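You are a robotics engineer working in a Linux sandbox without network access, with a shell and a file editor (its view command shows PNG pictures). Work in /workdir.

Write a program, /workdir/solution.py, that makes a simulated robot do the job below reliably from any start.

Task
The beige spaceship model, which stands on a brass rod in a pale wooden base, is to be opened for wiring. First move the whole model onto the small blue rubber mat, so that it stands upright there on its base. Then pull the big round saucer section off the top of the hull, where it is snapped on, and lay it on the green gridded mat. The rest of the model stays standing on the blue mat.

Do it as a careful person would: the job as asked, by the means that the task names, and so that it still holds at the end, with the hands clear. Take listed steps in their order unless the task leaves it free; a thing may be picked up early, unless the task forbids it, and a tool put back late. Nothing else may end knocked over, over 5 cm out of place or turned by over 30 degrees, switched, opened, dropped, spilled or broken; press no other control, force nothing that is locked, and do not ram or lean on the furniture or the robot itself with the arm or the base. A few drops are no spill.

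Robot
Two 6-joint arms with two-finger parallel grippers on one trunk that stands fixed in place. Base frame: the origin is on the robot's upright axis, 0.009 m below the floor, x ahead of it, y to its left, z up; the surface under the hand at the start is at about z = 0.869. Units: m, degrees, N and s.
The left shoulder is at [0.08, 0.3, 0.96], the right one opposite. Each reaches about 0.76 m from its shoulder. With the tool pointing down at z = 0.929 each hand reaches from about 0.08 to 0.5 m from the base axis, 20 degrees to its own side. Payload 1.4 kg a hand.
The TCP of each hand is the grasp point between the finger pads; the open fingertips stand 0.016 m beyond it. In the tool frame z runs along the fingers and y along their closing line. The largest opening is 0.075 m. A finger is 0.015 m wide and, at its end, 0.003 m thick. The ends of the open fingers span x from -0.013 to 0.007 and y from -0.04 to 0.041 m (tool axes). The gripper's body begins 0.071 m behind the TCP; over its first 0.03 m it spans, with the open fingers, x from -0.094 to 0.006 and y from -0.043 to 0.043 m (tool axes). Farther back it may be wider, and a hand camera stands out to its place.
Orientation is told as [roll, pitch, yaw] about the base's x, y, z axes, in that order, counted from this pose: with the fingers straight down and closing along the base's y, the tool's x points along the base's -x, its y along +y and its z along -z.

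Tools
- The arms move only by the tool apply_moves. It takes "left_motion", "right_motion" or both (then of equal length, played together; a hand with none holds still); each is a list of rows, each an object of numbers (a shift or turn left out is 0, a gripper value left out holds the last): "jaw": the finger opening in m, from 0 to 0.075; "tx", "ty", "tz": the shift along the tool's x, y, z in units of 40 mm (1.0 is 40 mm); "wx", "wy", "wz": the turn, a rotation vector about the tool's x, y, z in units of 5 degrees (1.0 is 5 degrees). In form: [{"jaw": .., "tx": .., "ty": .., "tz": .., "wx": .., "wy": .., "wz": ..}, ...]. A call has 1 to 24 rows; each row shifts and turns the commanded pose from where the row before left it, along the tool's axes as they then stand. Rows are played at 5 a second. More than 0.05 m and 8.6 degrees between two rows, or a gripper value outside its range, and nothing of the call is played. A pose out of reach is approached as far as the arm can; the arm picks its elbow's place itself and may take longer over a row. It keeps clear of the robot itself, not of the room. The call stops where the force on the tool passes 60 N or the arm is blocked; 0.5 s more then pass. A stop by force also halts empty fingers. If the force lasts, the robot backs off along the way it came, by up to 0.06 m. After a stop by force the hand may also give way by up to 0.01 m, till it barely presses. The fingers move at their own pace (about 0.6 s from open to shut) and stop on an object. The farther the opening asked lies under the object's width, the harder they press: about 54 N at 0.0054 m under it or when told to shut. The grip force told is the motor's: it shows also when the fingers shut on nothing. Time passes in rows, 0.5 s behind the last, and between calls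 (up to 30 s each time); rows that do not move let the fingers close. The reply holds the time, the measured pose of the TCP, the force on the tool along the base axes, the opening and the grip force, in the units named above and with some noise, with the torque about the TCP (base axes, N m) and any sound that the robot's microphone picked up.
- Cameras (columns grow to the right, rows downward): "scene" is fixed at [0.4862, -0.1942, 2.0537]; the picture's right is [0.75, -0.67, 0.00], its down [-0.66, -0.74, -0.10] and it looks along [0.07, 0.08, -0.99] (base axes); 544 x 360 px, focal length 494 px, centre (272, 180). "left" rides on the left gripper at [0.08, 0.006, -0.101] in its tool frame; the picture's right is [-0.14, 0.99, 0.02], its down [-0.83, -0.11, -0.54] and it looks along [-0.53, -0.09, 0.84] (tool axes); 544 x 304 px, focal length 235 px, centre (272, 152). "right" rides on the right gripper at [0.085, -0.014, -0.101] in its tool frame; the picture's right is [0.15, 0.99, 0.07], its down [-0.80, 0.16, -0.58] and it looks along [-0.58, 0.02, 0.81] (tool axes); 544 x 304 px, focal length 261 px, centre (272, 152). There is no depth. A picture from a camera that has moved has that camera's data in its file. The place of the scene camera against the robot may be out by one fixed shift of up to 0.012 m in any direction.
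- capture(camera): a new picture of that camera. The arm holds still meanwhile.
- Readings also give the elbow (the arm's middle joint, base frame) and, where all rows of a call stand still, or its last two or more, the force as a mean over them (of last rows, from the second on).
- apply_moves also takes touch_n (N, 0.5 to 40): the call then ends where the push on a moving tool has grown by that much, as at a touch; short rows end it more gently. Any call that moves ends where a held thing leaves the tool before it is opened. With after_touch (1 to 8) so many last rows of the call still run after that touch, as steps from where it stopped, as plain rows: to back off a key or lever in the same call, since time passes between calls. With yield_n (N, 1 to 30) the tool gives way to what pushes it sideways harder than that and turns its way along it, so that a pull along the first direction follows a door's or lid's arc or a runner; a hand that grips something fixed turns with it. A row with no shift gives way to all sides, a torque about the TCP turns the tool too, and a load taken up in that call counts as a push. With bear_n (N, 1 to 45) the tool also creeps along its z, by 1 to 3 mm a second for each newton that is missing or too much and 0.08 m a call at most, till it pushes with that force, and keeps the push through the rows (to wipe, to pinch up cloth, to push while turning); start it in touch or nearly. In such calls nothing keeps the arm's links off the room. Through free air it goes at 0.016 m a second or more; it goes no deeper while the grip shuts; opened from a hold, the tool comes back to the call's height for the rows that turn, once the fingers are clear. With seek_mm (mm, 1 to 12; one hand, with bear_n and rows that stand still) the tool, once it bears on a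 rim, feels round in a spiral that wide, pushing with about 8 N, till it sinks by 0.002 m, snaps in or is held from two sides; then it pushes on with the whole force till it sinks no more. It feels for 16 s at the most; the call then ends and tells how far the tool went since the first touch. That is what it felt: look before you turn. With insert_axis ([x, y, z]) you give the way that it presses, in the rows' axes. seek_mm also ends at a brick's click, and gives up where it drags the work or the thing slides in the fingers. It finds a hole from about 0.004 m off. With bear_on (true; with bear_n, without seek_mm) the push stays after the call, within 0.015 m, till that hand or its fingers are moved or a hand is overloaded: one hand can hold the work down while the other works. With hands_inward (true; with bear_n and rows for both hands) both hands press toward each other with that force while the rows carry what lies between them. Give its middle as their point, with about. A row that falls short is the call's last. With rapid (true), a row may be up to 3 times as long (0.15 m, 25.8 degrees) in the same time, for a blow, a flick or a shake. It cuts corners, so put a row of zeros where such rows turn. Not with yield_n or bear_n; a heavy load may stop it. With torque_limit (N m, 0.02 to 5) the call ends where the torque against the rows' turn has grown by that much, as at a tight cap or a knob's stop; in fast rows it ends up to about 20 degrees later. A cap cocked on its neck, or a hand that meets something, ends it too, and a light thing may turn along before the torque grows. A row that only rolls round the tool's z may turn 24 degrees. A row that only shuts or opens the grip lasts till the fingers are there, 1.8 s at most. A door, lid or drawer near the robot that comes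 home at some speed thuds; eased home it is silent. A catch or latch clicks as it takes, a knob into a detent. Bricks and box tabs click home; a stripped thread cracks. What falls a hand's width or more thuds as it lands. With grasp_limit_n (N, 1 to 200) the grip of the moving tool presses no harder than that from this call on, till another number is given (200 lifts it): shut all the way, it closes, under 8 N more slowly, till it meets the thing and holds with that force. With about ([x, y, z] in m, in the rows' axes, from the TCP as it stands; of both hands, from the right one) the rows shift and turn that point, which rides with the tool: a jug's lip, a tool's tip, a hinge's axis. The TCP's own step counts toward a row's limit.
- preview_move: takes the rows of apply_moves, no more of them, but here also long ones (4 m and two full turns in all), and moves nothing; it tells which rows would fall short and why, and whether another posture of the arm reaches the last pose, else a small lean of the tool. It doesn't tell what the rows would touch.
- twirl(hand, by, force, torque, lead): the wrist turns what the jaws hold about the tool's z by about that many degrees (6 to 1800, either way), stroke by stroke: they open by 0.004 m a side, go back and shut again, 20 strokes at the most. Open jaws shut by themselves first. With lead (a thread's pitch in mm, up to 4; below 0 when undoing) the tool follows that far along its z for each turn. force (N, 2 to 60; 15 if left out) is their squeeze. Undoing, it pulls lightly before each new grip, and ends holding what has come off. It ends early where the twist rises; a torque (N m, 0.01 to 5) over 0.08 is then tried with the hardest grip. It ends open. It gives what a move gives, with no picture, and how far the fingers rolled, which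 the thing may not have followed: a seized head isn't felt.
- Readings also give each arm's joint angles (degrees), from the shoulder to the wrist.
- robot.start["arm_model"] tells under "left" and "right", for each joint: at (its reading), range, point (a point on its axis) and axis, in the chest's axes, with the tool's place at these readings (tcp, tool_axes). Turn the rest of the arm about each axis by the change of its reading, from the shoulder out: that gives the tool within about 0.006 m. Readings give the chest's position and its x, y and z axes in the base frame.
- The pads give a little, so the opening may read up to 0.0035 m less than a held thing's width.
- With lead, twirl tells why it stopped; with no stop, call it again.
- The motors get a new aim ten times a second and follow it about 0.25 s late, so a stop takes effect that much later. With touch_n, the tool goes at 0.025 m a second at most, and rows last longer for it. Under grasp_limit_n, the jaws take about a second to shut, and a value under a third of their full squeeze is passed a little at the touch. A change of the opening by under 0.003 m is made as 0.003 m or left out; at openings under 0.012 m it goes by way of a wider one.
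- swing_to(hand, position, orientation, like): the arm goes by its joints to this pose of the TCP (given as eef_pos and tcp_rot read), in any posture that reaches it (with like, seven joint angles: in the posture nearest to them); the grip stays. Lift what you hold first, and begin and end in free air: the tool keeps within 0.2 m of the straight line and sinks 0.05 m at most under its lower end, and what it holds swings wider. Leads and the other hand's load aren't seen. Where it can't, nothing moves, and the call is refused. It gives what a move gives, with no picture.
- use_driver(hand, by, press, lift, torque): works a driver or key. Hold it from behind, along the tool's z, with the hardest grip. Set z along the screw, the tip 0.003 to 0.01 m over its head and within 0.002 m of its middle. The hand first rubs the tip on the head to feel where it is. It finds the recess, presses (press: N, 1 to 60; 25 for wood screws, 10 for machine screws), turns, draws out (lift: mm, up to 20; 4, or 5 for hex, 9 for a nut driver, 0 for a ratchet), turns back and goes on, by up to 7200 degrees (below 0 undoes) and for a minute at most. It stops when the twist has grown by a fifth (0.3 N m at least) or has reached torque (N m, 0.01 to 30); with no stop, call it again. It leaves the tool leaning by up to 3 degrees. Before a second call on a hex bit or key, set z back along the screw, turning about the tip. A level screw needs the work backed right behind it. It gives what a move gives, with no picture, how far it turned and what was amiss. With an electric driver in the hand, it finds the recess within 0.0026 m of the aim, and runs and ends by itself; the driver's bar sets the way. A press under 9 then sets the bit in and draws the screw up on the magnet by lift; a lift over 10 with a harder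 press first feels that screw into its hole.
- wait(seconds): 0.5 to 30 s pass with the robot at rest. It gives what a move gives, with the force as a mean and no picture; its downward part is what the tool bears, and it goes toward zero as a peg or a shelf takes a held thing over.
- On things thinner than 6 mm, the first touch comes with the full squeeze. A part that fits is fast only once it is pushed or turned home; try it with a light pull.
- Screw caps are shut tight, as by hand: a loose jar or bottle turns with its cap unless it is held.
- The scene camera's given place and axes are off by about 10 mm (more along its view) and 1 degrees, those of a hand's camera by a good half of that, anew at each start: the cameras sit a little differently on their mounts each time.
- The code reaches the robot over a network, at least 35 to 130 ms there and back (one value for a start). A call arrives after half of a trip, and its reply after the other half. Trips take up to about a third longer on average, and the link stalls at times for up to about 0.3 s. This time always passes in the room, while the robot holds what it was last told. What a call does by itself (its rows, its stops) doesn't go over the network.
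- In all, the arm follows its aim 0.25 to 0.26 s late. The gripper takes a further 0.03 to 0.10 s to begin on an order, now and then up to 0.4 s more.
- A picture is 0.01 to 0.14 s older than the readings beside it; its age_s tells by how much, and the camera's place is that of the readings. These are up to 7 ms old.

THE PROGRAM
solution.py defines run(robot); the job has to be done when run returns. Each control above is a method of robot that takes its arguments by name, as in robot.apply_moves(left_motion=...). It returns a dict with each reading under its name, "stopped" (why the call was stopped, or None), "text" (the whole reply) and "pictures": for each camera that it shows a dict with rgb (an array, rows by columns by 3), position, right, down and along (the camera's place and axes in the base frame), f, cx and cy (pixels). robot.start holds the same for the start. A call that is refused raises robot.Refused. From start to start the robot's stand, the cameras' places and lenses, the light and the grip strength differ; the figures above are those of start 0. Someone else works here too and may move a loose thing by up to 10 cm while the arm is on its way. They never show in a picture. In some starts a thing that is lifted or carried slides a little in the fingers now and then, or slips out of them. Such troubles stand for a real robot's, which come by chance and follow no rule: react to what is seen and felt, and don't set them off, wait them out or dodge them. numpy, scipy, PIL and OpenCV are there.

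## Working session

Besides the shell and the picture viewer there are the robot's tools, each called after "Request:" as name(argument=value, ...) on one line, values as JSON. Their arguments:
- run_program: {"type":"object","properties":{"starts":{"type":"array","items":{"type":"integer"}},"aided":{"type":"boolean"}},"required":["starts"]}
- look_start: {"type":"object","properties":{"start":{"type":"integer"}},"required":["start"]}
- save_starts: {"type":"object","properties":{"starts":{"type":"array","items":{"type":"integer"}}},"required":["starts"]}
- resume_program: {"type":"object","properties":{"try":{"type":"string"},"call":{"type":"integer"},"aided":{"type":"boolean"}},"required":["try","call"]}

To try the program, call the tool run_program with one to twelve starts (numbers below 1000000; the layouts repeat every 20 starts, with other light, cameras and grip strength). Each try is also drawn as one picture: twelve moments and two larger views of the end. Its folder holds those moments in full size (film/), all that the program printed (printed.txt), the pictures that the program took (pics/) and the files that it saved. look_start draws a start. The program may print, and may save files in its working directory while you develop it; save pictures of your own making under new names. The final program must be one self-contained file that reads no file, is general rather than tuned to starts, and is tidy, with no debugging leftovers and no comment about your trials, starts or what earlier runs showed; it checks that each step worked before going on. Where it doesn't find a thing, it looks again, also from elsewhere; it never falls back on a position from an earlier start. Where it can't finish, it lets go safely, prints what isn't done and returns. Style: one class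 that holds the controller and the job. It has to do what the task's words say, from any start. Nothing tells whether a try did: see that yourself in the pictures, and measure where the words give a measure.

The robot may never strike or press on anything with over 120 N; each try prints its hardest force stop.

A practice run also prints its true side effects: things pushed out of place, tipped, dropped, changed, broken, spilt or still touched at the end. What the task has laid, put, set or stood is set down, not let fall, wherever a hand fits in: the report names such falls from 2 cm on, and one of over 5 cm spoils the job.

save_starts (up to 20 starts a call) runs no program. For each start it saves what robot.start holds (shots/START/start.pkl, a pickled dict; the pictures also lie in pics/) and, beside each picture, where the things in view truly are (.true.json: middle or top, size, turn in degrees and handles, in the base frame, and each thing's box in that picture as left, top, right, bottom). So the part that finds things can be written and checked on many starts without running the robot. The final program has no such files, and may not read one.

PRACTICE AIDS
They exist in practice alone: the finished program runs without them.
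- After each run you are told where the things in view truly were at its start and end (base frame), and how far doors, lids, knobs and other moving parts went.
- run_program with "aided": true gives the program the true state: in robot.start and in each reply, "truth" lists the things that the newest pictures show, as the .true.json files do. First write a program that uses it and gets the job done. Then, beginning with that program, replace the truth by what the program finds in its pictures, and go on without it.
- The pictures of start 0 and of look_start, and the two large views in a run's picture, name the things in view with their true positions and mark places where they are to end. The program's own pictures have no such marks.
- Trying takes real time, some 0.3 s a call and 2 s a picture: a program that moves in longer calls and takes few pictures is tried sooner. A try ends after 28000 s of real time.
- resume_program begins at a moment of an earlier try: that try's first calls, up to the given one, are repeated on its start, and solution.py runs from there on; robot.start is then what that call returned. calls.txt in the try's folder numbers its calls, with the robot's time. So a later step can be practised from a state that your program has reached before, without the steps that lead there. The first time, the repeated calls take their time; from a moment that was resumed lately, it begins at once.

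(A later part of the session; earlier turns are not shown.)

View /workdir/runs/011_start0/film.png

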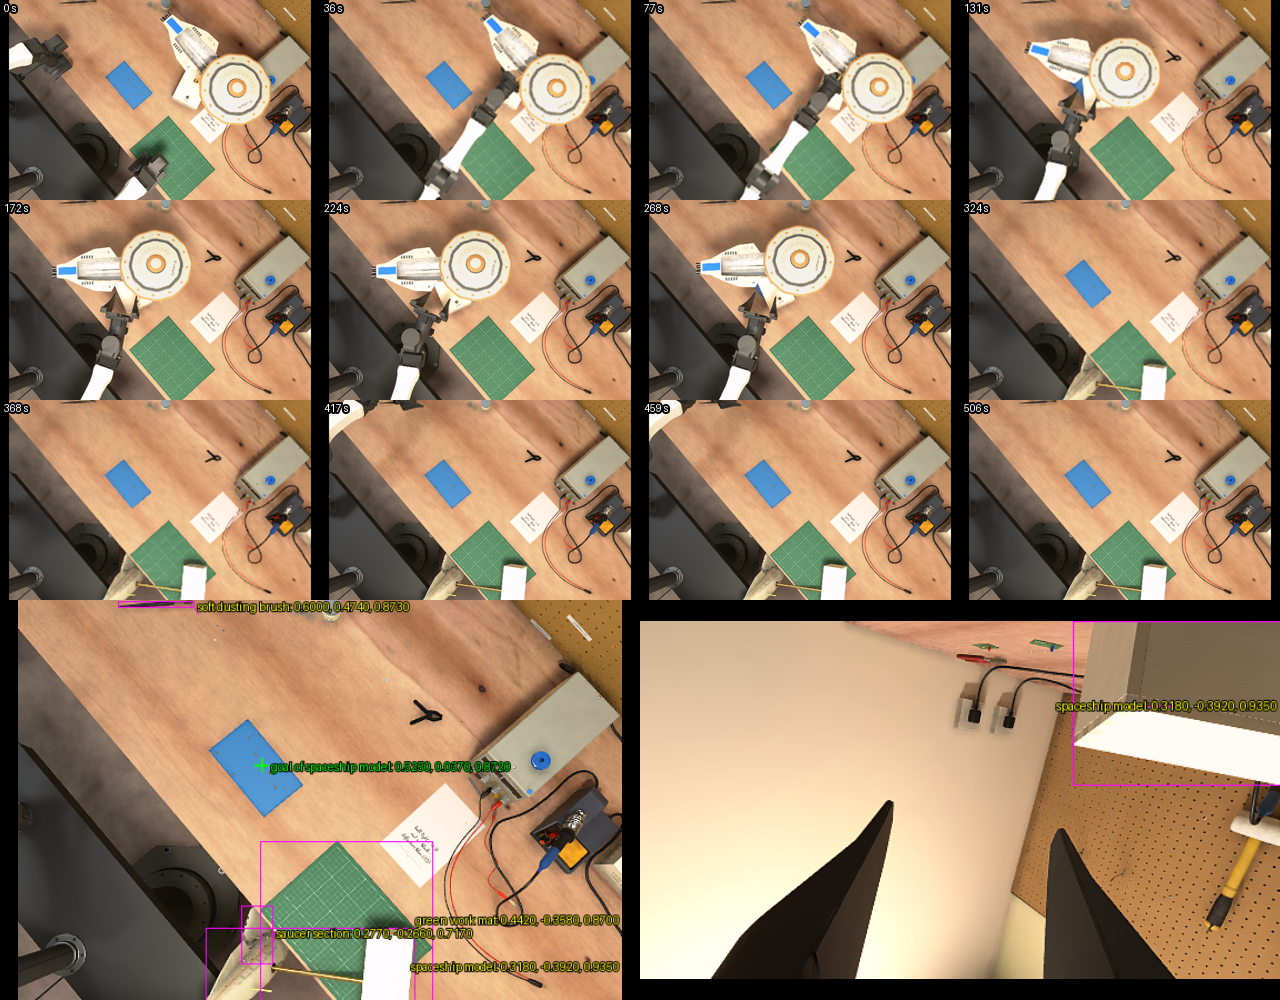

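```bash
cd /workdir && head -150 runs/011_start0/printed.txt | cut -c1-230
```

```text
[  1] move left T[0.306 0.298 0.965][-179.6    0.2  179.4] 0.040 -> True err[-2. -1. -4.][-0.   0.8 -0.1] F[ 0.6  1.1 -2.2] w0.075 g0.0
[  1] park left
[  2]   travel left [-50. -45. 145.  10.  90.   0.] -> True err[ 1. -1. -1.][-0.1  0.3 -0.1] F[1.8 0.2 2.6] w0.075 g0.0
[  2] =park -> True 
[  2] calibrate left
[  3]   fit H[0.245 0.519 1.031]az50 dip20.2 share 0.90 moved[-6. -7. -8.][-0.  -0.1  0.1] vs true [-378.  753.  -18.] yaw -90.0 tilt 0 foot [0.869, 1.214]
[  3] =calibrate -> None 
[  4] move right T[ 0.306 -0.302  0.965][-179.7    0.1  179.9] 0.040 -> True err[-3. -1. -4.][ 0.   0.7 -0.1] F[-0.4  0.3 -1. ] w0.075 g0.1
[  4] park right
[  5]   travel right [-50. -45. 145.  10.  90.   0.] -> True err[-0. -1. -0.][0.2 0.2 0.1] F[ 1.6 -0.4  4.6] w0.075 g0.0
[  5] =park -> True 
[  5] calibrate right
[  6]   fit H[ 0.246 -0.527  1.047]az-50 dip20.3 share 0.91 moved[-3.  1.  8.][-0.  -0.  -0.3] vs true [-387. -571.   -2.] yaw -90.0 tilt 0 foot [0.869, 1.214]
[  6] =calibrate -> None 
[  6] survey
[  7]     search T[ 0.74  -0.143  0.832][ -0.9   0.5 -90.5] share 0.79
[  7]   see_model scene ns -> True T[ 0.74  -0.143  0.865][  0.    0.  -90.5] bench 0.8650 vs true [-10.  12.  -3.] yaw -90.0 tilt 0 foot [0.869, 1.214]
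[  7]   see_mat blue scene ns -> True [ 0.51   0.036 88.93   0.993]
[  7]   see_mat green scene ns -> True [ 0.436 -0.328 90.     1.   ]
[  7] =survey -> None 
[  7] look_closely
[  8]   travel right [ 13.  10. 118. -37.  90.   0.] -> True err[-4. -1. -1.][ 0.   0.7 -0.1] F[-1.2 -1.4  0.7] w0.075 g0.0
[  9]     fit T[ 0.74  -0.142  0.865][ -0.    0.  -90.5] share 0.79 moved[-0.  0. -0.][0. 0. 0.] vs true [-10.  12.  -4.] yaw -90.0 tilt 0 foot [0.869, 1.214]
[  9]   see_model scene ns -> True T[ 0.74  -0.142  0.865][  0.    0.  -90.5] bench 0.8650 vs true [-10.  12.  -4.] yaw -90.0 tilt 0 foot [0.869, 1.214]
[ 10]   fit T[ 0.751 -0.14   0.862][  0.2   2.3 -90. ] share 0.76 moved[11. -8. -5.][ 2.3 -0.2  0.5] vs true [ 1.  7. -4.] yaw -90.0 tilt 0 foot [0.869, 1.214]
[ 10]   register right T[ 0.751 -0.14   0.862][  0.2   2.3 -90. ] -> None T[ 0.751 -0.15   0.86 ][  0.    0.  -90.5] bench 0.8607 vs true [ 1.  4. -8.] yaw -90.0 tilt 0 foot [0.869, 1.214]
[ 10] =look_closely -> True 
[ 10] move_model
solution.py:1102: UserWarning: Gimbal lock detected. Setting third angle to zero since it is not possible to uniquely determine all angles.
  _p(name if quiet else "=" + name, *(map(_f, a) if quiet else ()), "->", _f(r), extra)
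[ 10]   plan_carry -> (right,H[-0.001  0.017  0.192]az95 dip-0.0,-50.500) 
[ 10]   park left (T[ 0.646 -0.066  0.863][  0.    0.  -70.5],T[0.54  0.018 0.866][  0.    0.  -50.5])
[ 10]   =park -> True 
solution.py:963: UserWarning: Gimbal lock detected. Setting third angle to zero since it is not possible to uniquely determine all angles.
  if self.take(side, rod, "rod"):
[ 10]   take right H[-0.001  0.017  0.192]az95 dip-0.0 rod
solution.py:894: UserWarning: Gimbal lock detected. Setting third angle to zero since it is not possible to uniquely determine all angles.
  if not self.approach(side, grasp):
[ 10]     approach right H[-0.001  0.017  0.192]az95 dip-0.0
[ 11]       travel right [ 17.  28.  98. -36. 102.   0.] -> True err[-1. -4.  0.][ 0.2 -0.1  0.3] F[-8.9 -1.4 -0.2] w0.075 g0.1
[ 12]         fit T[ 0.751 -0.15   0.86 ][ -0.    0.  -90.5] share 0.77 moved[ 0.  0. -0.][0. 0. 0.] vs true [ 1.  4. -8.] yaw -90.0 tilt 0 foot [0.869, 1.214]
[ 12]       see_model scene ns -> True T[ 0.751 -0.15   0.86 ][  0.    0.  -90.5] bench 0.8607 vs true [ 1.  4. -8.] yaw -90.0 tilt 0 foot [0.869, 1.214]
[ 13]       fit T[ 0.754 -0.144  0.864][  0.3   2.1 -89.4] share 0.79 moved[ 3. -3.  3.][ 2.1 -0.3  1.1] vs true [ 3.  3. -3.] yaw -90.0 tilt 0 foot [0.869, 1.214]
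[ 14]       move right H[ 0.661 -0.161  1.056]az6 dip-0.5 0.012 -> True err[-1. -0.  1.][-0.2 -0.1 -0.2] F[-4.3 -1.9 -0.8] w0.075 g0.1
[ 14]       settle right 0.004 -> True err[-1. -0.  1.][-0.2 -0.1 -0.2] F[-4.3 -1.9 -0.8] w0.075 g0.1
[ 15]       fit T[ 0.756 -0.147  0.864][  0.4   2.2 -89.7] share 0.79 moved[ 1. -2.  0.][ 0.1 -0.1 -0.3] vs true [ 5.  1. -2.] yaw -90.0 tilt 0 foot [0.869, 1.214]
[ 16]       move right H[ 0.707 -0.159  1.056]az5 dip-0.6 0.012 -> True err[-3.  0.  4.][-0.  -0.6 -0.1] F[-6.1 -0.5 -0.1] w0.075 g0.0
[ 17]       settle right 0.004 -> True err[-1.  1.  0.][ 0.1 -0.1 -0.1] F[-6.1 -1.7 -0.7] w0.075 g0.1
[ 18]       fit T[ 0.756 -0.148  0.865][  0.6   2.2 -89.4] share 0.84 moved[-0. -2.  0.][ 0.  -0.2  0.3] vs true [ 4. -1. -2.] yaw -90.0 tilt 0 foot [0.869, 1.214]
[ 19]       move right H[ 0.772 -0.155  1.057]az6 dip-0.8 0.012 -> True err[-1.  2.  4.][-0.  -0.1 -0.1] F[-8.1 -0.5 -1.3] w0.075 g0.0
[ 21]       settle right 0.002 -> True err[-0. -1.  0.][-0.1  0.1  0. ] F[0.4 0.2 1.8] w0.075 g0.0
[ 22]       fit T[ 0.754 -0.152  0.861][  0.7   1.9 -89. ] share 0.85 moved[-3. -2. -4.][-0.3 -0.2  0.4] vs true [ 0. -4. -6.] yaw -90.0 tilt 0 foot [0.869, 1.214]
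[ 22]       register right T[ 0.754 -0.152  0.861][  0.7   1.9 -89. ] -> None T[ 0.751 -0.158  0.861][  0.    0.  -90.5] bench 0.8620 vs true [ 2. -4. -7.] yaw -90.0 tilt 0 foot [0.869, 1.214]
[ 22]     =approach -> True 
[ 23]     set_jaw right 0.000 40 -> None err[ 1. -2.  0.][-1.  -0.   0.1] F[-2.4 -0.3  1.2] w0.0078 g39.7
[ 23]   =take -> True 
[ 23]   carry right -50.500
[ 23]     lift right
[ 24]       bear right 5.000 -> True err[ 0. -2.  3.][-0.8 -0.5  0.1] F[-4.4 -0.3 -2.8] w0.0078 g39.8
[ 25]       bear right 6.000 -> True err[ 1. -2.  4.][-0.7 -0.7  0.2] F[-4.4 -1.6 -6. ] w0.0078 g39.3
[ 26]       bear right 7.000 -> True err[ 1. -1.  9.][ 0.3 -1.7  0.2] F[ 1.4  0.4 -4.6] w0.0078 g39.2
[ 27]       move right H[ 0.772 -0.155  1.084]az6 dip-0.8 0.006 5.500 -> True err[ 2. -1. 12.][ 0.5 -2.7  0.3] F[-9.5 -2.3 -7. ] w0.0081 g29.6
[ 27]     =lift -> True 
[ 29]     settle right 0.004 -> True err[ 2. -1. 11.][ 0.6 -2.4  0.2] F[-1.3  0.2 -4.8] w0.0081 g29.5
[ 30]     fit T[ 0.748 -0.152  0.869][ -1.3   1.6 -90. ] share 0.73 moved[  0.  -1. -31.][0.1 3.7 0.5] vs true [ 1. -4. -3.] yaw -90.0 tilt 2 foot [0.866, 1.227]
[ 30]     see_mat blue scene ns -> True [ 0.522  0.027 89.07   0.993]
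[ 31]     move right H[ 0.772 -0.155  1.086]az6 dip-0.8 0.004 -> True err[ 2. -1.  9.][ 0.6 -2.3  0.1] F[-3.5 -0.1 -5.3] w0.0081 g29.6
[ 31]   =carry -> None 
[ 31]   let_go right
[ 32]     bear right 0.000 -> True err[ 3. -1.  7.][ 0.4 -2.  -0. ] F[3.6 1.4 2.2] w0.0081 g29.7
[ 33]     set_jaw right 0.075 24 -> None err[ 1.  0. -4.][ 0.2 -0.4  0.4] F[0.9 0.  0.5] w0.0747 g0.1
[ 33]     settle right 0.005 -> True err[ 1.  0. -4.][ 0.2 -0.4  0.4] F[0.9 0.  0.5] w0.0747 g0.1
[ 34]     move right H[ 0.662 -0.165  1.086]az6 dip-0.8 0.015 -> True err[  6.  -1. -16.][-0.2  1.3  0.4] F[5.4 1.2 0.8] w0.0747 g0.1
[ 34]   =let_go -> None 
[ 34] =move_model -> None 
[ 34] survey
[ 35]     fit T[ 0.748 -0.161  0.863][  0.   -0.1 -85.6] share 0.76 moved[-1. -8.  1.][-0.1 -0.   4.5] vs true [ 1. -4. -5.] yaw -85.0 tilt 0 foot [0.869, 1.214]
[ 35]   see_model scene ns -> True T[ 0.748 -0.161  0.863][  0.    0.  -85.6] bench 0.8620 vs true [ 1. -4. -5.] yaw -85.0 tilt 0 foot [0.869, 1.214]
[ 35]   see_mat blue scene ns -> True [ 0.522  0.027 89.07   0.993]
[ 35]   see_mat green scene ns -> True [ 0.447 -0.344 90.     1.   ]
[ 35] =survey -> None 
[ 35] move_model
[ 35]   plan_carry -> (right,H[-0.001  0.017  0.192]az95 dip-0.0,-55.615) 
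[ 35]   park left (T[ 0.644 -0.073  0.865][  0.    0.  -70.6],T[0.54  0.015 0.867][  0.    0.  -55.6])
[ 35]   =park -> True 
[ 35]   take right H[-0.001  0.017  0.192]az95 dip-0.0 rod
[ 35]     approach right H[-0.001  0.017  0.192]az95 dip-0.0
[ 36]       travel right [ 13.  26. 100. -37.  93.   0.] -> True err[  3.   2. -16.][0.2 1.8 0.2] F[4.7 1.8 0. ] w0.0747 g0.0
[ 37]         fit T[ 0.748 -0.16   0.863][  0.   -0.  -85.5] share 0.77 moved[ 0.  0. -0.][-0.  -0.   0.1] vs true [ 1. -4. -6.] yaw -85.0 tilt 0 foot [0.869, 1.214]
[ 37]       see_model scene ns -> True T[ 0.748 -0.16   0.863][  0.    0.  -85.5] bench 0.8620 vs true [ 1. -4. -6.] yaw -85.0 tilt 0 foot [0.869, 1.214]
[ 38]       fit T[ 0.754 -0.149  0.865][  0.9   2.3 -84.6] share 0.79 moved[4. 3. 0.][ 2.3 -0.7  0.9] vs true [ 4.  0. -2.] yaw -85.0 tilt 0 foot [0.869, 1.214]
[ 39]       move right H[ 0.661 -0.174  1.057]az10 dip-1.1 0.012 -> True err[ 1. -0. -9.][-0.1  0.7  0. ] F[-0.6  0.   1.1] w0.0747 g0.0
[ 41]       settle right 0.004 -> True err[ 1. -0. -6.][-0.1  0.6  0. ] F[ 0.3  0.9 -1.4] w0.0747 g0.0
[ 42]       fit T[ 0.755 -0.148  0.865][  0.9   2.3 -84.5] share 0.78 moved[0. 1. 0.][ 0.  -0.1  0.1] vs true [ 4.  1. -1.] yaw -85.0 tilt 0 foot [0.869, 1.214]
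[ 43]       move right H[ 0.705 -0.165  1.057]az10 dip-1.1 0.012 -> True err[-2. -0. 10.][ 0.2 -1.  -0.1] F[-5.8 -1.6  0. ] w0.0747 g0.1
[ 44]       settle right 0.004 -> True err[-0.  1.  1.][ 0.  -0.1  0.3] F[-6.  -0.6  0.1] w0.0747 g0.2
[ 45]       fit T[ 0.753 -0.15   0.865][  0.7   2.2 -84.3] share 0.83 moved[-1. -2. -0.][-0.1  0.3  0.2] vs true [ 3. -1. -2.] yaw -85.0 tilt 0 foot [0.869, 1.214]
[ 46]       move right H[ 0.768 -0.155  1.057]az11 dip-0.8 0.012 -> True err[-0. -1.  2.][ 0.2 -0.8  0.2] F[-8.4 -1.3  0.1] w0.0747 g0.1
[ 47]       settle right 0.002 -> True err[ 1. -0.  1.][ 0.1 -0.2  0.1] F[-7.9 -1.8  0. ] w0.0747 g0.0
[ 48]       fit T[ 0.75  -0.154  0.862][  0.7   1.9 -84.1] share 0.84 moved[-3. -3. -3.][-0.3 -0.   0.2] vs true [ 0. -4. -5.] yaw -85.0 tilt 0 foot [0.869, 1.214]
[ 48]       register right T[ 0.75  -0.154  0.862][  0.7   1.9 -84.1] -> None T[ 0.748 -0.16   0.862][  0.    0.  -85.5] bench 0.8608 vs true [ 1. -4. -7.] yaw -85.0 tilt 0 foot [0.869, 1.214]
[ 48]     =approach -> True 
[ 49]     set_jaw right 0.000 40 -> None err[ 2. -2.  2.][-1.   0.1 -0.1] F[-4.5 -0.7  0.7] w0.0078 g40.7
[ 49]   =take -> True 
[ 49]   carry right -55.615
[ 49]     lift right
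[ 50]       bear right 5.000 -> True err[ 1. -1.  5.][-0.9 -0.5 -0. ] F[10.1  2.5 -2.5] w0.0078 g41.4
[ 51]       bear right 6.000 -> True err[ 1. -1.  6.][-0.7 -0.9 -0.4] F[ 1.   0.8 -4.7] w0.0078 g40.6
[ 52]       bear right 7.000 -> True err[ 2. -2.  7.][-0.5 -1.  -0.3] F[-13.6  -3.3  -8.3] w0.0078 g40.9
[ 53]       bear right 8.000 -> True err[ 2. -0. 13.][ 0.5 -2.  -0.1] F[-1.7 -1.2 -7.8] w0.0078 g41.2
[ 54]       move right H[ 0.768 -0.155  1.084]az11 dip-0.8 0.006 6.500 -> True err[ 2. -0. -5.][ 0.3 -0.3 -0.2] F[-1.9  0.8 -8.1] w0.0078 g40.5
[ 54]     =lift -> True 
[ 56]     settle right 0.004 -> True err[ 1.  0. -3.][0.2 0.6 0. ] F[-0.8  0.1 -9.4] w0.0078 g41.5
[ 57]     fit T[ 0.742 -0.154  0.88 ][ -1.5   1.6 -85.5] share 0.75 moved[ 0. -1. -4.][ 0.3  1.  -0.1] vs true [ 1. -3. -6.] yaw -85.0 tilt 2 foot [0.88, 1.24]
[ 57]     see_mat blue scene ns -> True [ 0.522  0.027 89.07   0.993]
[ 58]     move right H[ 0.698 -0.094  1.085]az21 dip-0.8 0.012 -> True err[ 3. -0. -0.][ 0.2  0.5 -0.4] F[ 7.3  1.9 -5.1] w0.0078 g41.4
[ 58]     settle right 0.004 -> True err[ 3. -0. -0.][ 0.2  0.5 -0.4] F[ 7.3  1.9 -5.1] w0.0078 g41.4
[ 59]     fit T[ 0.675 -0.097  0.883][ -1.4   1.4 -75.9] share 0.73 moved[ 1. -0. -5.][0.2 1.1 0.1] vs true [ 1. -1. -8.] yaw -76.0 tilt 2 foot [0.887, 1.244]
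[ 59]     see_mat blue scene ns -> True [ 0.522  0.027 89.07   0.993]
[ 60]     move right H[ 0.627 -0.032  1.085]az31 dip-0.7 0.012 -> True err[4. 1. 1.][-0.   0.7 -0.3] F[ 7.3  2.2 -5.4] w0.0078 g41.1
[ 61]     settle right 0.004 -> True err[1. 0. 2.][-0.   0.  -0.2] F[ 7.3  2.5 -6. ] w0.0078 g41.3
[ 62]     fit T[ 0.602 -0.039  0.883][ -1.6   1.1 -65.6] share 0.75 moved[-0.  3. -7.][0.1 1.9 0.1] vs true [ -1.   1. -10.] yaw -65.0 tilt 1 foot [0.89, 1.242]
[ 62]     see_mat blue scene ns -> True [ 0.522  0.027 89.07   0.993]
[ 63]     move right H[0.557 0.029 1.085]az41 dip-0.6 0.012 -> True err[ 1. -1.  2.][ 0.  -0.3 -0. ] F[ 6.1  2.  -5.9] w0.0078 g41.5
[ 63]     settle right 0.004 -> True err[ 1. -1.  2.][ 0.  -0.3 -0. ] F[ 6.1  2.  -5.9] w0.0078 g41.5
[ 64]     fit T[0.531 0.021 0.882][ -1.8   1.3 -55.5] share 0.75 moved[-3.  6. -9.][0.  2.5 0.2] vs true [ -4.   4. -11.] yaw -56.0 tilt 1 foot [0.893, 1.241]
[ 64]     see_mat blue scene ns -> True [ 0.522  0.027 89.07   0.993]
[ 65]     move right H[0.557 0.029 1.061]az41 dip-0.6 0.004 -> True err[-1. -2. 19.][ 0.7 -1.4  0.1] F[ 1.5 -0.8 -2.9] w0.0078 g41.4
[ 65]   =carry -> None 
[ 65]   let_go right
[ 66]     bear right 0.000 -> True err[ 2. -1.  2.][ 0.   0.2 -0.1] F[-1.6 -0.6  1.7] w0.0078 g41.7
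[ 67]     set_jaw right 0.075 24 -> None err[ 1. -0.  1.][ 0.1  0.4 -0. ] F[-0.1 -0.4  1.7] w0.075 g0.1
[ 67]     settle right 0.005 -> True err[ 1. -0.  1.][ 0.1  0.4 -0. ] F[-0.1 -0.4  1.7] w0.075 g0.1
[ 68]     move right H[ 0.473 -0.042  1.061]az41 dip-0.6 0.015 -> True err[ 4.  3. -7.][-0.7  1.6  0.2] F[2.3 2.  0.2] w0.075 g0.2
[ 68]   =let_go -> None 
[ 68] =move_model -> None 
[ 68] survey
[ 69]     fit T[0.54  0.019 0.862][ -0.1   0.2 -55.8] share 0.82 moved[-0.  4. -4.][ 0.1  0.2 -0.2] vs true [  1.   2. -12.] yaw -56.0 tilt 0 foot [0.873, 1.219]
[ 69]   see_model scene ns -> True T[0.54  0.019 0.862][  0.    0.  -55.8] bench 0.8608 vs true [ -0.   2. -12.] yaw -56.0 tilt 0 foot [0.873, 1.219]
[ 69]   see_mat blue scene ns -> True [ 0.522  0.027 89.07   0.993]
[ 69]   see_mat green scene ns -> True [ 0.447 -0.343 90.     1.   ]
[ 69] =survey -> None 
[ 69] open_model
[ 70]   travel right [ 17. -24. 121.  -7.  88.  90.] -> True err[ 5. -0. -6.][-0.2  1.8 -0.4] F[-2.  -2.5 -2.6] w0.075 g0.1
solution.py:1023: UserWarning: Gimbal lock detected. Setting third angle to zero since it is not possible to uniquely determine all angles.
  if not self.take(OTHER[side], rod, "rod"):
[ 70]   take left H[0.017 0.008 0.16 ]az35 dip-0.0 rod
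[ 70]     approach left H[0.017 0.008 0.16 ]az35 dip-0.0
[ 71]       travel left [ 39.   3. 139. -52. 108.   0.] -> True err[-2.  3. -3.][-0.   0.5  0.2] F[-3.4  3.4  0.4] w0.075 g0.1
[ 72]         fit T[0.557 0.009 0.862][ -0.2   0.1 -57.3] share 0.82 moved[ 18. -10.   1.][-0.   0.2 -1.5] vs true [  0.   1. -11.] yaw -57.0 tilt 0 foot [0.873, 1.219]
```

```bash
cd /workdir && grep -v -e Warning -e '^  ' runs/011_start0/printed.txt | sed -n 140,330p | cut -c1-200 | grep -v -e settle -e see_mat -e '=park'
```

```text
[ 70]     approach left H[0.017 0.008 0.16 ]az35 dip-0.0
[ 71]       travel left [ 39.   3. 139. -52. 108.   0.] -> True err[-2.  3. -3.][-0.   0.5  0.2] F[-3.4  3.4  0.4] w0.075 g0.1
[ 72]         fit T[0.557 0.009 0.862][ -0.2   0.1 -57.3] share 0.82 moved[ 18. -10.   1.][-0.   0.2 -1.5] vs true [  0.   1. -11.] yaw -57.0 tilt 0 foot [0.873, 1.219]
[ 72]       see_model scene ns -> True T[0.557 0.009 0.862][  0.    0.  -57.3] bench 0.8608 vs true [ -0.   1. -11.] yaw -57.0 tilt 0 foot [0.873, 1.219]
[ 72]     =approach -> False 
[ 72]   =take -> False 
[ 72] =open_model -> None 
[ 72] survey
[ 73]     fit T[0.557 0.009 0.862][ -0.2   0.1 -57.3] share 0.82 moved[ 0. -0.  0.][-0.   0.2 -0. ] vs true [  0.   1. -11.] yaw -57.0 tilt 0 foot [0.873, 1.219]
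[ 73]   see_model scene ns -> True T[0.557 0.009 0.862][  0.    0.  -57.3] bench 0.8608 vs true [ -0.   1. -11.] yaw -57.0 tilt 0 foot [0.873, 1.219]
[ 73] =survey -> None 
[ 73] move_model
[ 73]   plan_carry -> (right,H[0.003 0.017 0.192]az85 dip-0.0,-47.262) 
[ 73]   park left (T[0.55  0.014 0.864][  0.    0.  -52.3],T[0.542 0.018 0.866][  0.    0.  -47.3])
[ 74]     travel left [-50. -45. 145.  10.  90.   0.] -> True err[ 1. -0.  5.][ 0.7 -0.3  0.1] F[0.7 1.7 2.3] w0.075 g0.0
[ 74]   take right H[0.003 0.017 0.192]az85 dip-0.0 rod
[ 74]     approach right H[0.003 0.017 0.192]az85 dip-0.0
[ 75]       travel right [ 35.   3. 130. -43.  97.   0.] -> True err[5. 1. 1.][ 0.2  0.7 -0. ] F[0.2 0.2 1.6] w0.075 g0.1
[ 76]         fit T[0.558 0.01  0.862][ -0.1   0.2 -57.2] share 0.80 moved[ 0.  1. -0.][0.1 0.2 0. ] vs true [  1.   2. -11.] yaw -57.0 tilt 0 foot [0.873, 1.219]
[ 76]       see_model scene ns -> True T[0.558 0.01  0.862][  0.    0.  -57.2] bench 0.8608 vs true [ -0.   2. -11.] yaw -57.0 tilt 0 foot [0.873, 1.219]
[ 77]       fit T[0.557 0.019 0.868][  0.8   2.3 -56.3] share 0.72 moved[ 2. -0.  5.][2.3 0.6 1. ] vs true [ 0.  4. -3.] yaw -57.0 tilt 0 foot [0.873, 1.219]
[ 78]       move right H[ 0.478 -0.034  1.06 ]az29 dip-0.6 0.012 -> True err[ 3.  1. -5.][-0.8  0.8 -0. ] F[-2.  -0.5 -0.4] w0.075 g0.0
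[ 81]       fit T[0.558 0.019 0.869][  0.9   2.4 -56.3] share 0.72 moved[ 1. -1.  0.][ 0.1 -0.   0. ] vs true [ 1.  3. -3.] yaw -57.0 tilt 0 foot [0.873, 1.219]
[ 82]       move right H[ 0.519 -0.013  1.061]az29 dip-0.7 0.012 -> True err[-4. -1.  6.][ 0.7 -0.6  0.1] F[-4.5 -1.1  0.1] w0.075 g0.1
[ 84]       fit T[0.558 0.014 0.866][  1.    2.  -55.5] share 0.77 moved[-1. -4. -3.][-0.3 -0.3  0.7] vs true [-0. -1. -6.] yaw -57.0 tilt 0 foot [0.873, 1.219]
[ 85]       move right H[0.575 0.015 1.058]az29 dip-0.8 0.012 -> True err[-0. -2.  3.][ 0.7 -0.1 -0.2] F[-4.3 -2.2 -0.4] w0.075 g0.0
[ 87]       fit T[0.554 0.009 0.866][  0.    1.8 -55.7] share 0.82 moved[-2. -3. -0.][-0.7  0.7 -0.1] vs true [-2. -4. -6.] yaw -57.0 tilt 0 foot [0.873, 1.219]
[ 87]       register right T[0.554 0.009 0.866][  0.    1.8 -55.7] -> None T[0.557 0.005 0.865][  0.    0.  -57.2] bench 0.8641 vs true [-1. -3. -8.] yaw -57.0 tilt 0 foot [0.873, 1.219]
[ 87]     =approach -> True 
[ 88]     set_jaw right 0.000 40 -> None err[ 1. -0. -0.][-1.  -0.3  0.1] F[-4.4 -1.8  0.3] w0.0081 g40.0
[ 88]   =take -> True 
[ 88]   carry right -47.262
[ 88]     lift right
[ 89]       bear right 5.000 -> True err[1. 0. 2.][-0.7 -0.6  0. ] F[-3.6 -2.6 -3.9] w0.0081 g40.1
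[ 90]       bear right 6.000 -> True err[ 2. -1.  3.][-0.5 -0.7  0. ] F[-2.9 -3.  -5. ] w0.0081 g40.4
[ 91]       bear right 7.000 -> True err[ 2. -1.  6.][ 0.3 -1.  -0.1] F[-6.3 -2.9 -5.7] w0.0081 g40.0
[ 92]       bear right 8.000 -> True err[ 3.  0. 11.][ 1.2 -1.9 -0.1] F[-2.8 -1.8 -5.7] w0.0081 g40.0
[ 93]       move right H[0.574 0.015 1.085]az29 dip-0.8 0.006 6.500 -> True err[  3.   2. -11.][-0.2  0.3  0. ] F[-0.6 -1.2 -9.4] w0.0081 g40.2
[ 93]     =lift -> True 
[ 95]     fit T[0.544 0.008 0.888][ -1.7   2.3 -57.1] share 0.76 moved[-2.  0. -5.][0.  2.2 0.3] vs true [-6. -4. -7.] yaw -57.0 tilt 1 foot [0.891, 1.246]
[ 96]     move right H[0.558 0.026 1.083]az40 dip-0.6 0.012 -> True err[3. 3. 6.][ 0.5 -0.2  0.1] F[ 4.8  3.7 -6.6] w0.0081 g39.6
[ 98]     fit T[0.534 0.016 0.885][ -1.7   1.1 -46.9] share 0.75 moved[-0.  3. -4.][-0.3  1.4  0.4] vs true [-3. -3. -7.] yaw -47.0 tilt 1 foot [0.889, 1.244]
[ 99]     move right H[0.558 0.026 1.059]az40 dip-0.6 0.004 -> True err[-3. -2. 13.][ 0.5 -0.5  0. ] F[-1.8 -0.4 -4.3] w0.0081 g40.3
[ 99]   =carry -> None 
[ 99]   let_go right
[100]     bear right 0.000 -> True err[-1.  1. -1.][-0.1  0.6  0.1] F[-2.6 -2.4  1.4] w0.0081 g40.0
[101]     set_jaw right 0.075 24 -> None err[-1.  1. -1.][-0.1  0.5  0. ] F[0.7 0.7 0.2] w0.075 g0.1
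[102]     move right H[ 0.473 -0.045  1.059]az40 dip-0.6 0.015 -> True err[ 5.  5. -1.][-0.3  0.1  0.2] F[4.6 3.8 0.6] w0.075 g0.0
[102]   =let_go -> None 
[102] =move_model -> None 
[102] survey
[103]     fit T[0.524 0.017 0.866][  0.    0.1 -38.9] share 0.79 moved[-16.   4.  -3.][0.1 0.1 8.4] vs true [-2. -5. -7.] yaw -39.0 tilt 0 foot [0.873, 1.22]
[103]   see_model scene ns -> True T[0.524 0.017 0.866][  0.    0.  -38.9] bench 0.8641 vs true [-2. -4. -7.] yaw -39.0 tilt 0 foot [0.873, 1.22]
[103] =survey -> None 
[103] move_model
[103]   plan_carry -> (right,H[0.006 0.017 0.192]az75 dip-0.0,-38.870) 
[103]   park left (T[0.533 0.016 0.868][  0.    0.  -38.9],T[0.542 0.016 0.869][  0.    0.  -38.9])
[103]   take right H[0.006 0.017 0.192]az75 dip-0.0 rod
[103]     approach right H[0.006 0.017 0.192]az75 dip-0.0
[104]       travel right [ 32.  -2. 135. -43.  86.   0.] -> True err[6. 3. 1.][ 0.1 -0.3  0.4] F[ 0.5 -1.   0.5] w0.075 g0.0
[105]         fit T[0.519 0.009 0.867][  0.5  -0.1 -38.6] share 0.78 moved[-5. -8.  1.][ 0.4 -0.4  0.2] vs true [-5. -8. -9.] yaw -38.0 tilt 2 foot [0.87, 1.225]
[105]       see_model scene ns -> True T[0.519 0.009 0.867][  0.    0.  -38.6] bench 0.8641 vs true [-4. -7. -9.] yaw -38.0 tilt 2 foot [0.87, 1.225]
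[106]       fit T[0.522 0.03  0.869][  3.3   1.8 -37.1] share 0.73 moved[ 2.  6. -2.][ 3.8 -0.6  1.5] vs true [-3.  1. -6.] yaw -38.0 tilt 2 foot [0.87, 1.225]
[107]       move right H[ 0.448 -0.041  1.061]az38 dip-2.8 0.012 -> True err[ 5.  4. -1.][-0.6 -0.2 -0.3] F[3.  2.5 1.1] w0.075 g0.1
[109]       fit T[0.513 0.025 0.868][  0.7   0.4 -38. ] share 0.56 moved[-8.  7.  4.][-3.   0.5 -0.8] vs true [14. 19. -3.] yaw -27.0 tilt 2 foot [0.863, 1.225]
[110]       move right H[ 0.476 -0.007  1.061]az37 dip-0.5 0.012 -> True err[-3. -3. -1.][0.4 0.3 0.4] F[-2.7 -2.4 -1.1] w0.075 g0.0
[112]       fit T[0.501 0.017 0.874][ -1.1   1.2 -37.3] share 0.61 moved[-6. -6.  8.][-0.9  1.7  0.7] vs true [ 7. 13.  4.] yaw -27.0 tilt 2 foot [0.863, 1.225]
[113]       move right H[0.522 0.027 1.066]az38 dip1.4 0.012 -> True err[-1. -3.  3.][ 0.1 -0.2 -0.5] F[-3.7 -2.9 -1.1] w0.075 g0.0
[116]       fit T[0.496 0.009 0.872][ -3.9   2.2 -36.4] share 0.68 moved[ 3. -2. -4.][-1.6  2.4  1. ] vs true [2. 6. 1.] yaw -27.0 tilt 0 foot [0.873, 1.219]
[117]       move right H[0.525 0.025 1.062]az39 dip4.3 0.012 -> True err[0. 2. 2.][ 0.1 -0.   0.3] F[-0.9 -0.9  0.1] w0.075 g0.1
[120]       fit T[0.497 0.006 0.872][ -4.7   2.7 -36.6] share 0.67 moved[ 3. -1. -1.][-0.4  0.9 -0.1] vs true [ 3.  4. -0.] yaw -27.0 tilt 1 foot [0.871, 1.223]
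[121]       move right H[0.528 0.024 1.061]az39 dip5.3 0.012 -> True err[-2. -1. -3.][-0.2  0.1  0.3] F[-4.6 -2.2 -1. ] w0.075 g0.1
[123]       fit T[0.499 0.009 0.87 ][ -2.8   2.8 -32. ] share 0.77 moved[-2. -0. -1.][ 1.6 -1.   4.4] vs true [ 1. -1. -2.] yaw -27.0 tilt 1 foot [0.871, 1.222]
[123]       register right T[0.499 0.009 0.87 ][ -2.8   2.8 -32. ] -> None T[0.511 0.014 0.869][  0.    0.  -38.6] bench 0.8661 vs true [ 4.  7. -6.] yaw -27.0 tilt 1 foot [0.871, 1.222]
[123]     =approach -> True 
[124]     set_jaw right 0.000 40 -> None err[-0.  1.  0.][-0.7 -0.4  0.7] F[-4.4 -1.4  0.6] w0.0069 g45.3
[124]   =take -> True 
[124]   carry right -38.870
[124]     lift right
[125]       bear right 5.000 -> True err[-0.  1.  3.][-0.4 -0.6  0.7] F[-3.3 -2.  -4. ] w0.0069 g44.6
[126]       bear right 6.000 -> True err[-0.  1.  4.][-0.2 -0.6  0.4] F[-2.7 -2.4 -5. ] w0.0069 g45.5
[127]       bear right 7.000 -> True err[0. 1. 6.][ 0.5 -0.8  0. ] F[-0.7 -1.4 -6.1] w0.0069 g45.1
[128]       bear right 8.000 -> True err[ 2.  2. 13.][ 1.3 -1.9  0. ] F[-1.5 -1.4 -7.5] w0.0069 g45.5
[129]       move right H[0.528 0.024 1.088]az39 dip5.3 0.006 6.500 -> True err[ 3.  2. -7.][ 0.1  0.1 -0.1] F[ 0.8  0.9 -9.2] w0.0069 g45.3
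[129]     =lift -> True 
[131]     fit T[0.494 0.02  0.89 ][  0.7   1.2 -27.3] share 0.78 moved[-18.   5.  -5.][ 0.2  0.2 12.1] vs true [-11.   2.  -5.] yaw -27.0 tilt 1 foot [0.893, 1.246]
[132]     move right H[0.551 0.027 1.091]az27 dip5.2 0.012 -> True err[-3. -5. 12.][ 0.8 -1.1  0.1] F[-6.3 -5.2 -9.4] w0.0069 g44.9
[135]     fit T[0.518 0.022 0.897][  0.4  -0.2 -39. ] share 0.78 moved[-16.  -1.   1.][ 0.1 -0.  -0.2] vs true [-11.   1.  -5.] yaw -39.0 tilt 1 foot [0.898, 1.251]
[136]     move right H[0.551 0.027 1.067]az27 dip5.2 0.004 -> True err[-0.  4.  8.][ 0.1 -0.4  0.2] F[ 1.4  0.6 -3.1] w0.0069 g45.1
[136]   =carry -> None 
[136]   let_go right
[137]     bear right 0.000 -> True err[-1.  0. -5.][-0.5  1.1  0.1] F[0.  0.1 0.9] w0.0069 g45.4
[138]     set_jaw right 0.075 24 -> None err[-1.  1. -5.][-0.5  1.2  0.3] F[-0.4  0.1 -0.2] w0.075 g0.0
[140]     move right H[ 0.453 -0.023  1.067]az27 dip5.2 0.015 -> True err[ 6.  1. -2.][-0.5  0.  -0.1] F[3.6 1.1 0.5] w0.075 g0.1
[140]   =let_go -> None 
[140] =move_model -> None 
[140] survey
[141]     fit T[0.514 0.022 0.868][ -0.2   0.2 -38.9] share 0.79 moved[-19.   1.  -3.][-0.   0.3 -0. ] vs true [-11.   2.  -5.] yaw -39.0 tilt 0 foot [0.873, 1.219]
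[141]   see_model scene ns -> True T[0.514 0.022 0.868][  0.    0.  -38.9] bench 0.8661 vs true [-12.   2.  -6.] yaw -39.0 tilt 0 foot [0.873, 1.219]
[141] =survey -> None 
[141] move_model
[141]   plan_carry -> (right,H[0.006 0.017 0.192]az75 dip-0.0,-38.909) 
[141]   park left (T[0.524 0.021 0.87 ][  0.    0.  -38.9],T[0.533 0.021 0.871][  0.    0.  -38.9])
[141]   take right H[0.006 0.017 0.192]az75 dip-0.0 rod
[141]     approach right H[0.006 0.017 0.192]az75 dip-0.0
[142]       travel right [ 34.  -4. 136. -42.  88.   0.] -> True err[5. 3. 3.][ 0.4 -0.5 -0.8] F[4.1 3.2 1. ] w0.075 g0.0
[143]         fit T[0.511 0.019 0.868][  0.5   0.1 -38.8] share 0.80 moved[-3. -3. -0.][ 0.4 -0.2  0.1] vs true [-11.   1.  -7.] yaw -39.0 tilt 1 foot [0.871, 1.223]
[143]       see_model scene ns -> True T[0.511 0.019 0.868][  0.    0.  -38.8] bench 0.8661 vs true [-10.   2.  -7.] yaw -39.0 tilt 1 foot [0.871, 1.223]
[144]       fit T[0.521 0.028 0.867][  2.5   1.7 -37.6] share 0.72 moved[11. -3. -3.][ 3.1 -0.2  1.1] vs true [-1.  1. -6.] yaw -39.0 tilt 1 foot [0.871, 1.223]
[145]       move right H[ 0.448 -0.039  1.06 ]az37 dip-2.0 0.012 -> True err[ 3.  2. 10.][ 0.5 -1.5 -0.8] F[0.8 0.4 2.8] w0.075 g0.2
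[147]       fit T[0.52  0.028 0.87 ][  2.8   2.  -37.3] share 0.73 moved[-1. -1.  2.][ 0.4 -0.   0.4] vs true [-1.  1. -4.] yaw -38.0 tilt 2 foot [0.869, 1.225]
[148]       move right H[ 0.483 -0.013  1.062]az38 dip-2.2 0.012 -> True err[-1. -3. -3.][-0.4 -0.1  0.2] F[-3.8 -1.2 -0.4] w0.075 g0.0
[150]       fit T[0.519 0.026 0.867][  0.8   2.1 -37. ] share 0.76 moved[ 3.  3. -0.][-1.6  1.3  0.3] vs true [-2. -1. -4.] yaw -38.0 tilt 0 foot [0.873, 1.219]
[151]       move right H[0.537 0.03  1.059]az38 dip-0.2 0.012 -> True err[-1. -2. -0.][0.6 0.3 0.1] F[-4.9 -3.6 -0.1] w0.075 g0.0
[153]       fit T[0.515 0.02  0.868][ -0.2   2.  -37.2] share 0.80 moved[-1. -4.  0.][-0.8  0.6 -0.2] vs true [-4. -5. -4.] yaw -38.0 tilt 0 foot [0.873, 1.219]
[154]       move right H[0.536 0.026 1.06 ]az38 dip0.7 0.012 -> True err[ 2.  2. -4.][-0.1  0.2  0.1] F[-0.7 -0.6 -1.1] w0.075 g0.1
[157]       fit T[0.517 0.019 0.868][ -0.1   1.9 -37.7] share 0.79 moved[ 1. -2. -0.][ 0.  -0.2 -0.5] vs true [-3. -6. -4.] yaw -38.0 tilt 0 foot [0.873, 1.219]
[157]       register right T[0.517 0.019 0.868][ -0.1   1.9 -37.7] -> None T[0.522 0.015 0.867][  0.    0.  -38.8] bench 0.8658 vs true [-2. -5. -6.] yaw -38.0 tilt 0 foot [0.873, 1.219]
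[157]     =approach -> True 
[158]     set_jaw right 0.000 40 -> None err[ 2. -0.  0.][-0.9 -0.7 -0.1] F[ 2.3  2.6 -0.8] w0.0084 g39.5
[158]   =take -> True 
[158]   carry right -38.909
[158]     lift right
[159]       bear right 5.000 -> True err[ 1. -0.  3.][-0.6 -0.8 -0.1] F[ 3.   2.1 -4.9] w0.0084 g39.1
[160]       bear right 6.000 -> True err[ 2. -1.  4.][-0.5 -0.9 -0.2] F[ 2.1  2.2 -5.3] w0.0084 g39.6
[161]       bear right 7.000 -> True err[ 2. -0.  7.][ 0.4 -1.1 -0.2] F[ 3.   2.8 -6.7] w0.0084 g39.4
[162]       bear right 8.000 -> True err[ 2.  0. 14.][ 1.1 -2.  -0.2] F[ 1.4  0.8 -9.2] w0.0084 g39.0
[163]       move right H[0.536 0.026 1.087]az38 dip0.7 0.006 6.500 -> True err[ 1. -0. -3.][ 0.1 -0.3 -0.2] F[ -0.5  -0.6 -10.1] w0.0084 g39.6
[163]     =lift -> True 
[164]     fit T[0.517 0.019 0.889][ -0.5   1.6 -38.2] share 0.75 moved[ 1.  2. -3.][-0.5  1.2  0.7] vs true [-1. -3. -4.] yaw -38.0 tilt 1 foot [0.891, 1.244]
[165]     move right H[0.56  0.028 1.085]az38 dip0.8 0.012 -> True err[-5. -2. 16.][ 1.5 -1.5 -0.4] F[-5.4 -3.2 -7.2] w0.0084 g39.8
[167]     fit T[0.542 0.022 0.892][ -0.3   0.8 -38.4] share 0.74 moved[ 1.  4. -3.][-0.1  1.1  0.9] vs true [ 0. -2. -5.] yaw -38.0 tilt 0 foot [0.897, 1.245]
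[168]     move right H[0.56  0.028 1.061]az38 dip0.8 0.004 -> True err[2. 1. 6.][-0.  -0.2 -0.3] F[ 0.6 -0.3 -2.9] w0.0084 g39.5
[168]   =carry -> None 
[168]   let_go right
[169]     bear right 0.000 -> True err[ 0. -1. -1.][-0.3  0.4 -0.3] F[ 0.4  1.4 -1.7] w0.0084 g39.7
[170]     set_jaw right 0.075 24 -> None err[ 0. -0. -1.][-0.2  0.5 -0.2] F[ 0.3  0.5 -0.4] w0.075 g0.1
[171]     move right H[ 0.472 -0.04   1.061]az38 dip0.8 0.015 -> True err[3. 1. 6.][ 0.1 -0.3 -0.5] F[3.2 3.  2.2] w0.075 g0.1
[171]   =let_go -> None 
[171] =move_model -> None 
[171] survey
[172]     fit T[0.544 0.02  0.868][ -0.2   0.2 -38.5] share 0.80 moved[-0.  3. -2.][-0.1  0.3  0.4] vs true [ 1. -2. -5.] yaw -38.0 tilt 0 foot [0.873, 1.219]
[172]   see_model scene ns -> True T[0.544 0.02  0.868][  0.    0.  -38.5] bench 0.8658 vs true [-0. -3. -5.] yaw -38.0 tilt 0 foot [0.873, 1.219]
[172] =survey -> None 
[172] open_model
[174]   travel right [  1.  -6. 107. -11.  55.  90.] -> True err[-3. -2.  1.][-0.6  0.1 -0.7] F[-3.4 -2.1 -1.7] w0.075 g0.0
[174]   take left H[0.017 0.008 0.16 ]az35 dip-0.0 rod
[174]     approach left H[0.017 0.008 0.16 ]az35 dip-0.0
[175]       travel left [ 50.  11. 128. -49. 136.   0.] -> True err[ 3. 16.  2.][ 0.  -0.1  2.9] F[-1.6  6.   1.4] w0.0747 g0.0
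[176]         fit T[0.527 0.042 0.865][  0.2  -0.2 -27.3] share 0.17 moved[-16.  23.  -3.][ 0.  -0.3 11.2] vs true [117. 233.  90.] yaw -46.0 tilt 99 foot [0.755, 1.141]
[176]         search T[ 0.968 -0.548  0.832][-0.1  0.7 64.7] share 0.45
[176]       see_model scene ns -> False T[0.544 0.02  0.868][  0.    0.  -38.5] bench 0.8658 vs true [139. 220.  93.] yaw -46.0 tilt 99 foot [0.755, 1.141]
[176]     =approach -> False 
```

```bash
cd /workdir && ls runs/011_start0 runs/011_start0/film runs/011_start0/pics | head -150 | tr '\n' ' '; sed -n 66,75p runs/011_start0/calls.txt | cut -c1-200
```

```text
runs/011_start0: calls.txt film film.png fit_003_01.jpg fit_006_02.jpg fit_007_03.jpg fit_009_04.jpg fit_010_05.jpg fit_012_06.jpg fit_013_07.jpg fit_015_08.jpg fit_018_09.jpg fit_022_10.jpg fit_030_11.jpg fit_035_12.jpg fit_037_13.jpg fit_038_14.jpg fit_042_15.jpg fit_045_16.jpg fit_048_17.jpg fit_057_18.jpg fit_059_19.jpg fit_062_20.jpg fit_064_21.jpg fit_069_22.jpg fit_072_23.jpg fit_073_24.jpg fit_076_25.jpg fit_077_26.jpg fit_081_27.jpg fit_084_28.jpg fit_087_29.jpg fit_095_30.jpg fit_098_31.jpg fit_103_32.jpg fit_105_33.jpg fit_106_34.jpg fit_109_35.jpg fit_112_36.jpg fit_116_37.jpg fit_120_38.jpg fit_123_39.jpg fit_131_40.jpg fit_135_41.jpg fit_141_42.jpg fit_143_43.jpg fit_144_44.jpg fit_147_45.jpg fit_150_46.jpg fit_153_47.jpg fit_157_48.jpg fit_164_49.jpg fit_167_50.jpg fit_172_51.jpg fit_176_52.jpg fit_176_53.jpg fit_177_54.jpg fit_177_55.jpg fit_180_56.jpg fit_180_57.jpg fit_182_58.jpg fit_182_59.jpg fit_184_60.jpg fit_184_61.jpg fit_187_62.jpg fit_187_63.jpg fit_188_64.jpg fit_188_65.jpg fit_191_66.jpg fit_191_67.jpg fit_193_68.jpg fit_193_69.jpg fit_195_70.jpg fit_195_71.jpg fit_198_72.jpg fit_198_73.jpg fit_199_74.jpg fit_199_75.jpg fit_201_76.jpg fit_201_77.jpg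 fit_203_78.jpg fit_203_79.jpg fit_205_80.jpg fit_205_81.jpg fit_208_82.jpg fit_208_83.jpg fit_209_84.jpg fit_209_85.jpg fit_212_86.jpg fit_212_87.jpg fit_214_88.jpg fit_214_89.jpg fit_216_90.jpg fit_216_91.jpg fit_219_92.jpg fit_219_93.jpg fit_220_94.jpg fit_220_95.jpg fit_223_96.jpg fit_223_97.jpg fit_225_98.jpg fit_225_99.jpg fit_227_100.jpg fit_227_101.jpg fit_230_102.jpg fit_230_103.jpg pics printed.txt solution.py  runs/011_start0/film: 00_0s.png 01_36s.png 02_77s.png 03_131s.png 04_172s.png 05_224s.png 06_268s.png 07_324s.png 08_368s.png 09_417s.png 10_459s.png 11_506s.png  runs/011_start0/pics: 000_left.json 000_left.png 000_right.json 000_right.png 000_scene.json 000_scene.png 004_left.json 004_left.png 008_right.json 008_right.png 009_scene.json 009_scene.png 012_scene.json 012_scene.png 013_right.json 013_right.png 015_scene.json 015_scene.png 016_right.json 016_right.png 018_right.json 018_right.png 022_right.json 022_right.png 66 106.5 s apply_moves
67 107.9 s apply_moves
68 110.7 s apply_moves
69 110.8 s capture
70 116.7 s apply_moves
71 120.9 s apply_moves
72 121.2 s capture
73 121.6 s capture
74 127.6 s apply_moves
75 131.4 s apply_moves
```

```bash
cd /workdir/runs/011_start0 && python3 - <<'E'
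import cv2,numpy as np
fs=['fit_072_23','fit_176_52','fit_077_26','fit_106_34','fit_109_35','fit_144_44']
ims=[]
for f in fs:
    im=cv2.imread(f+'.jpg')
    if im.shape[0]==608: im=im[::-1,::-1].copy()
    im=cv2.copyMakeBorder(im,0,720-im.shape[0],0,0,0);cv2.putText(im,f,(5,25),0,0.9,(0,255,255),2);ims.append(cv2.resize(im,None,fx=.8,fy=.8,interpolation=cv2.INTER_AREA))
cv2.imwrite('../../v/m.png',np.vstack([np.hstack(ims[k:k+2]) for k in (0,2,4)]))
E
```

```text
(no output)
```

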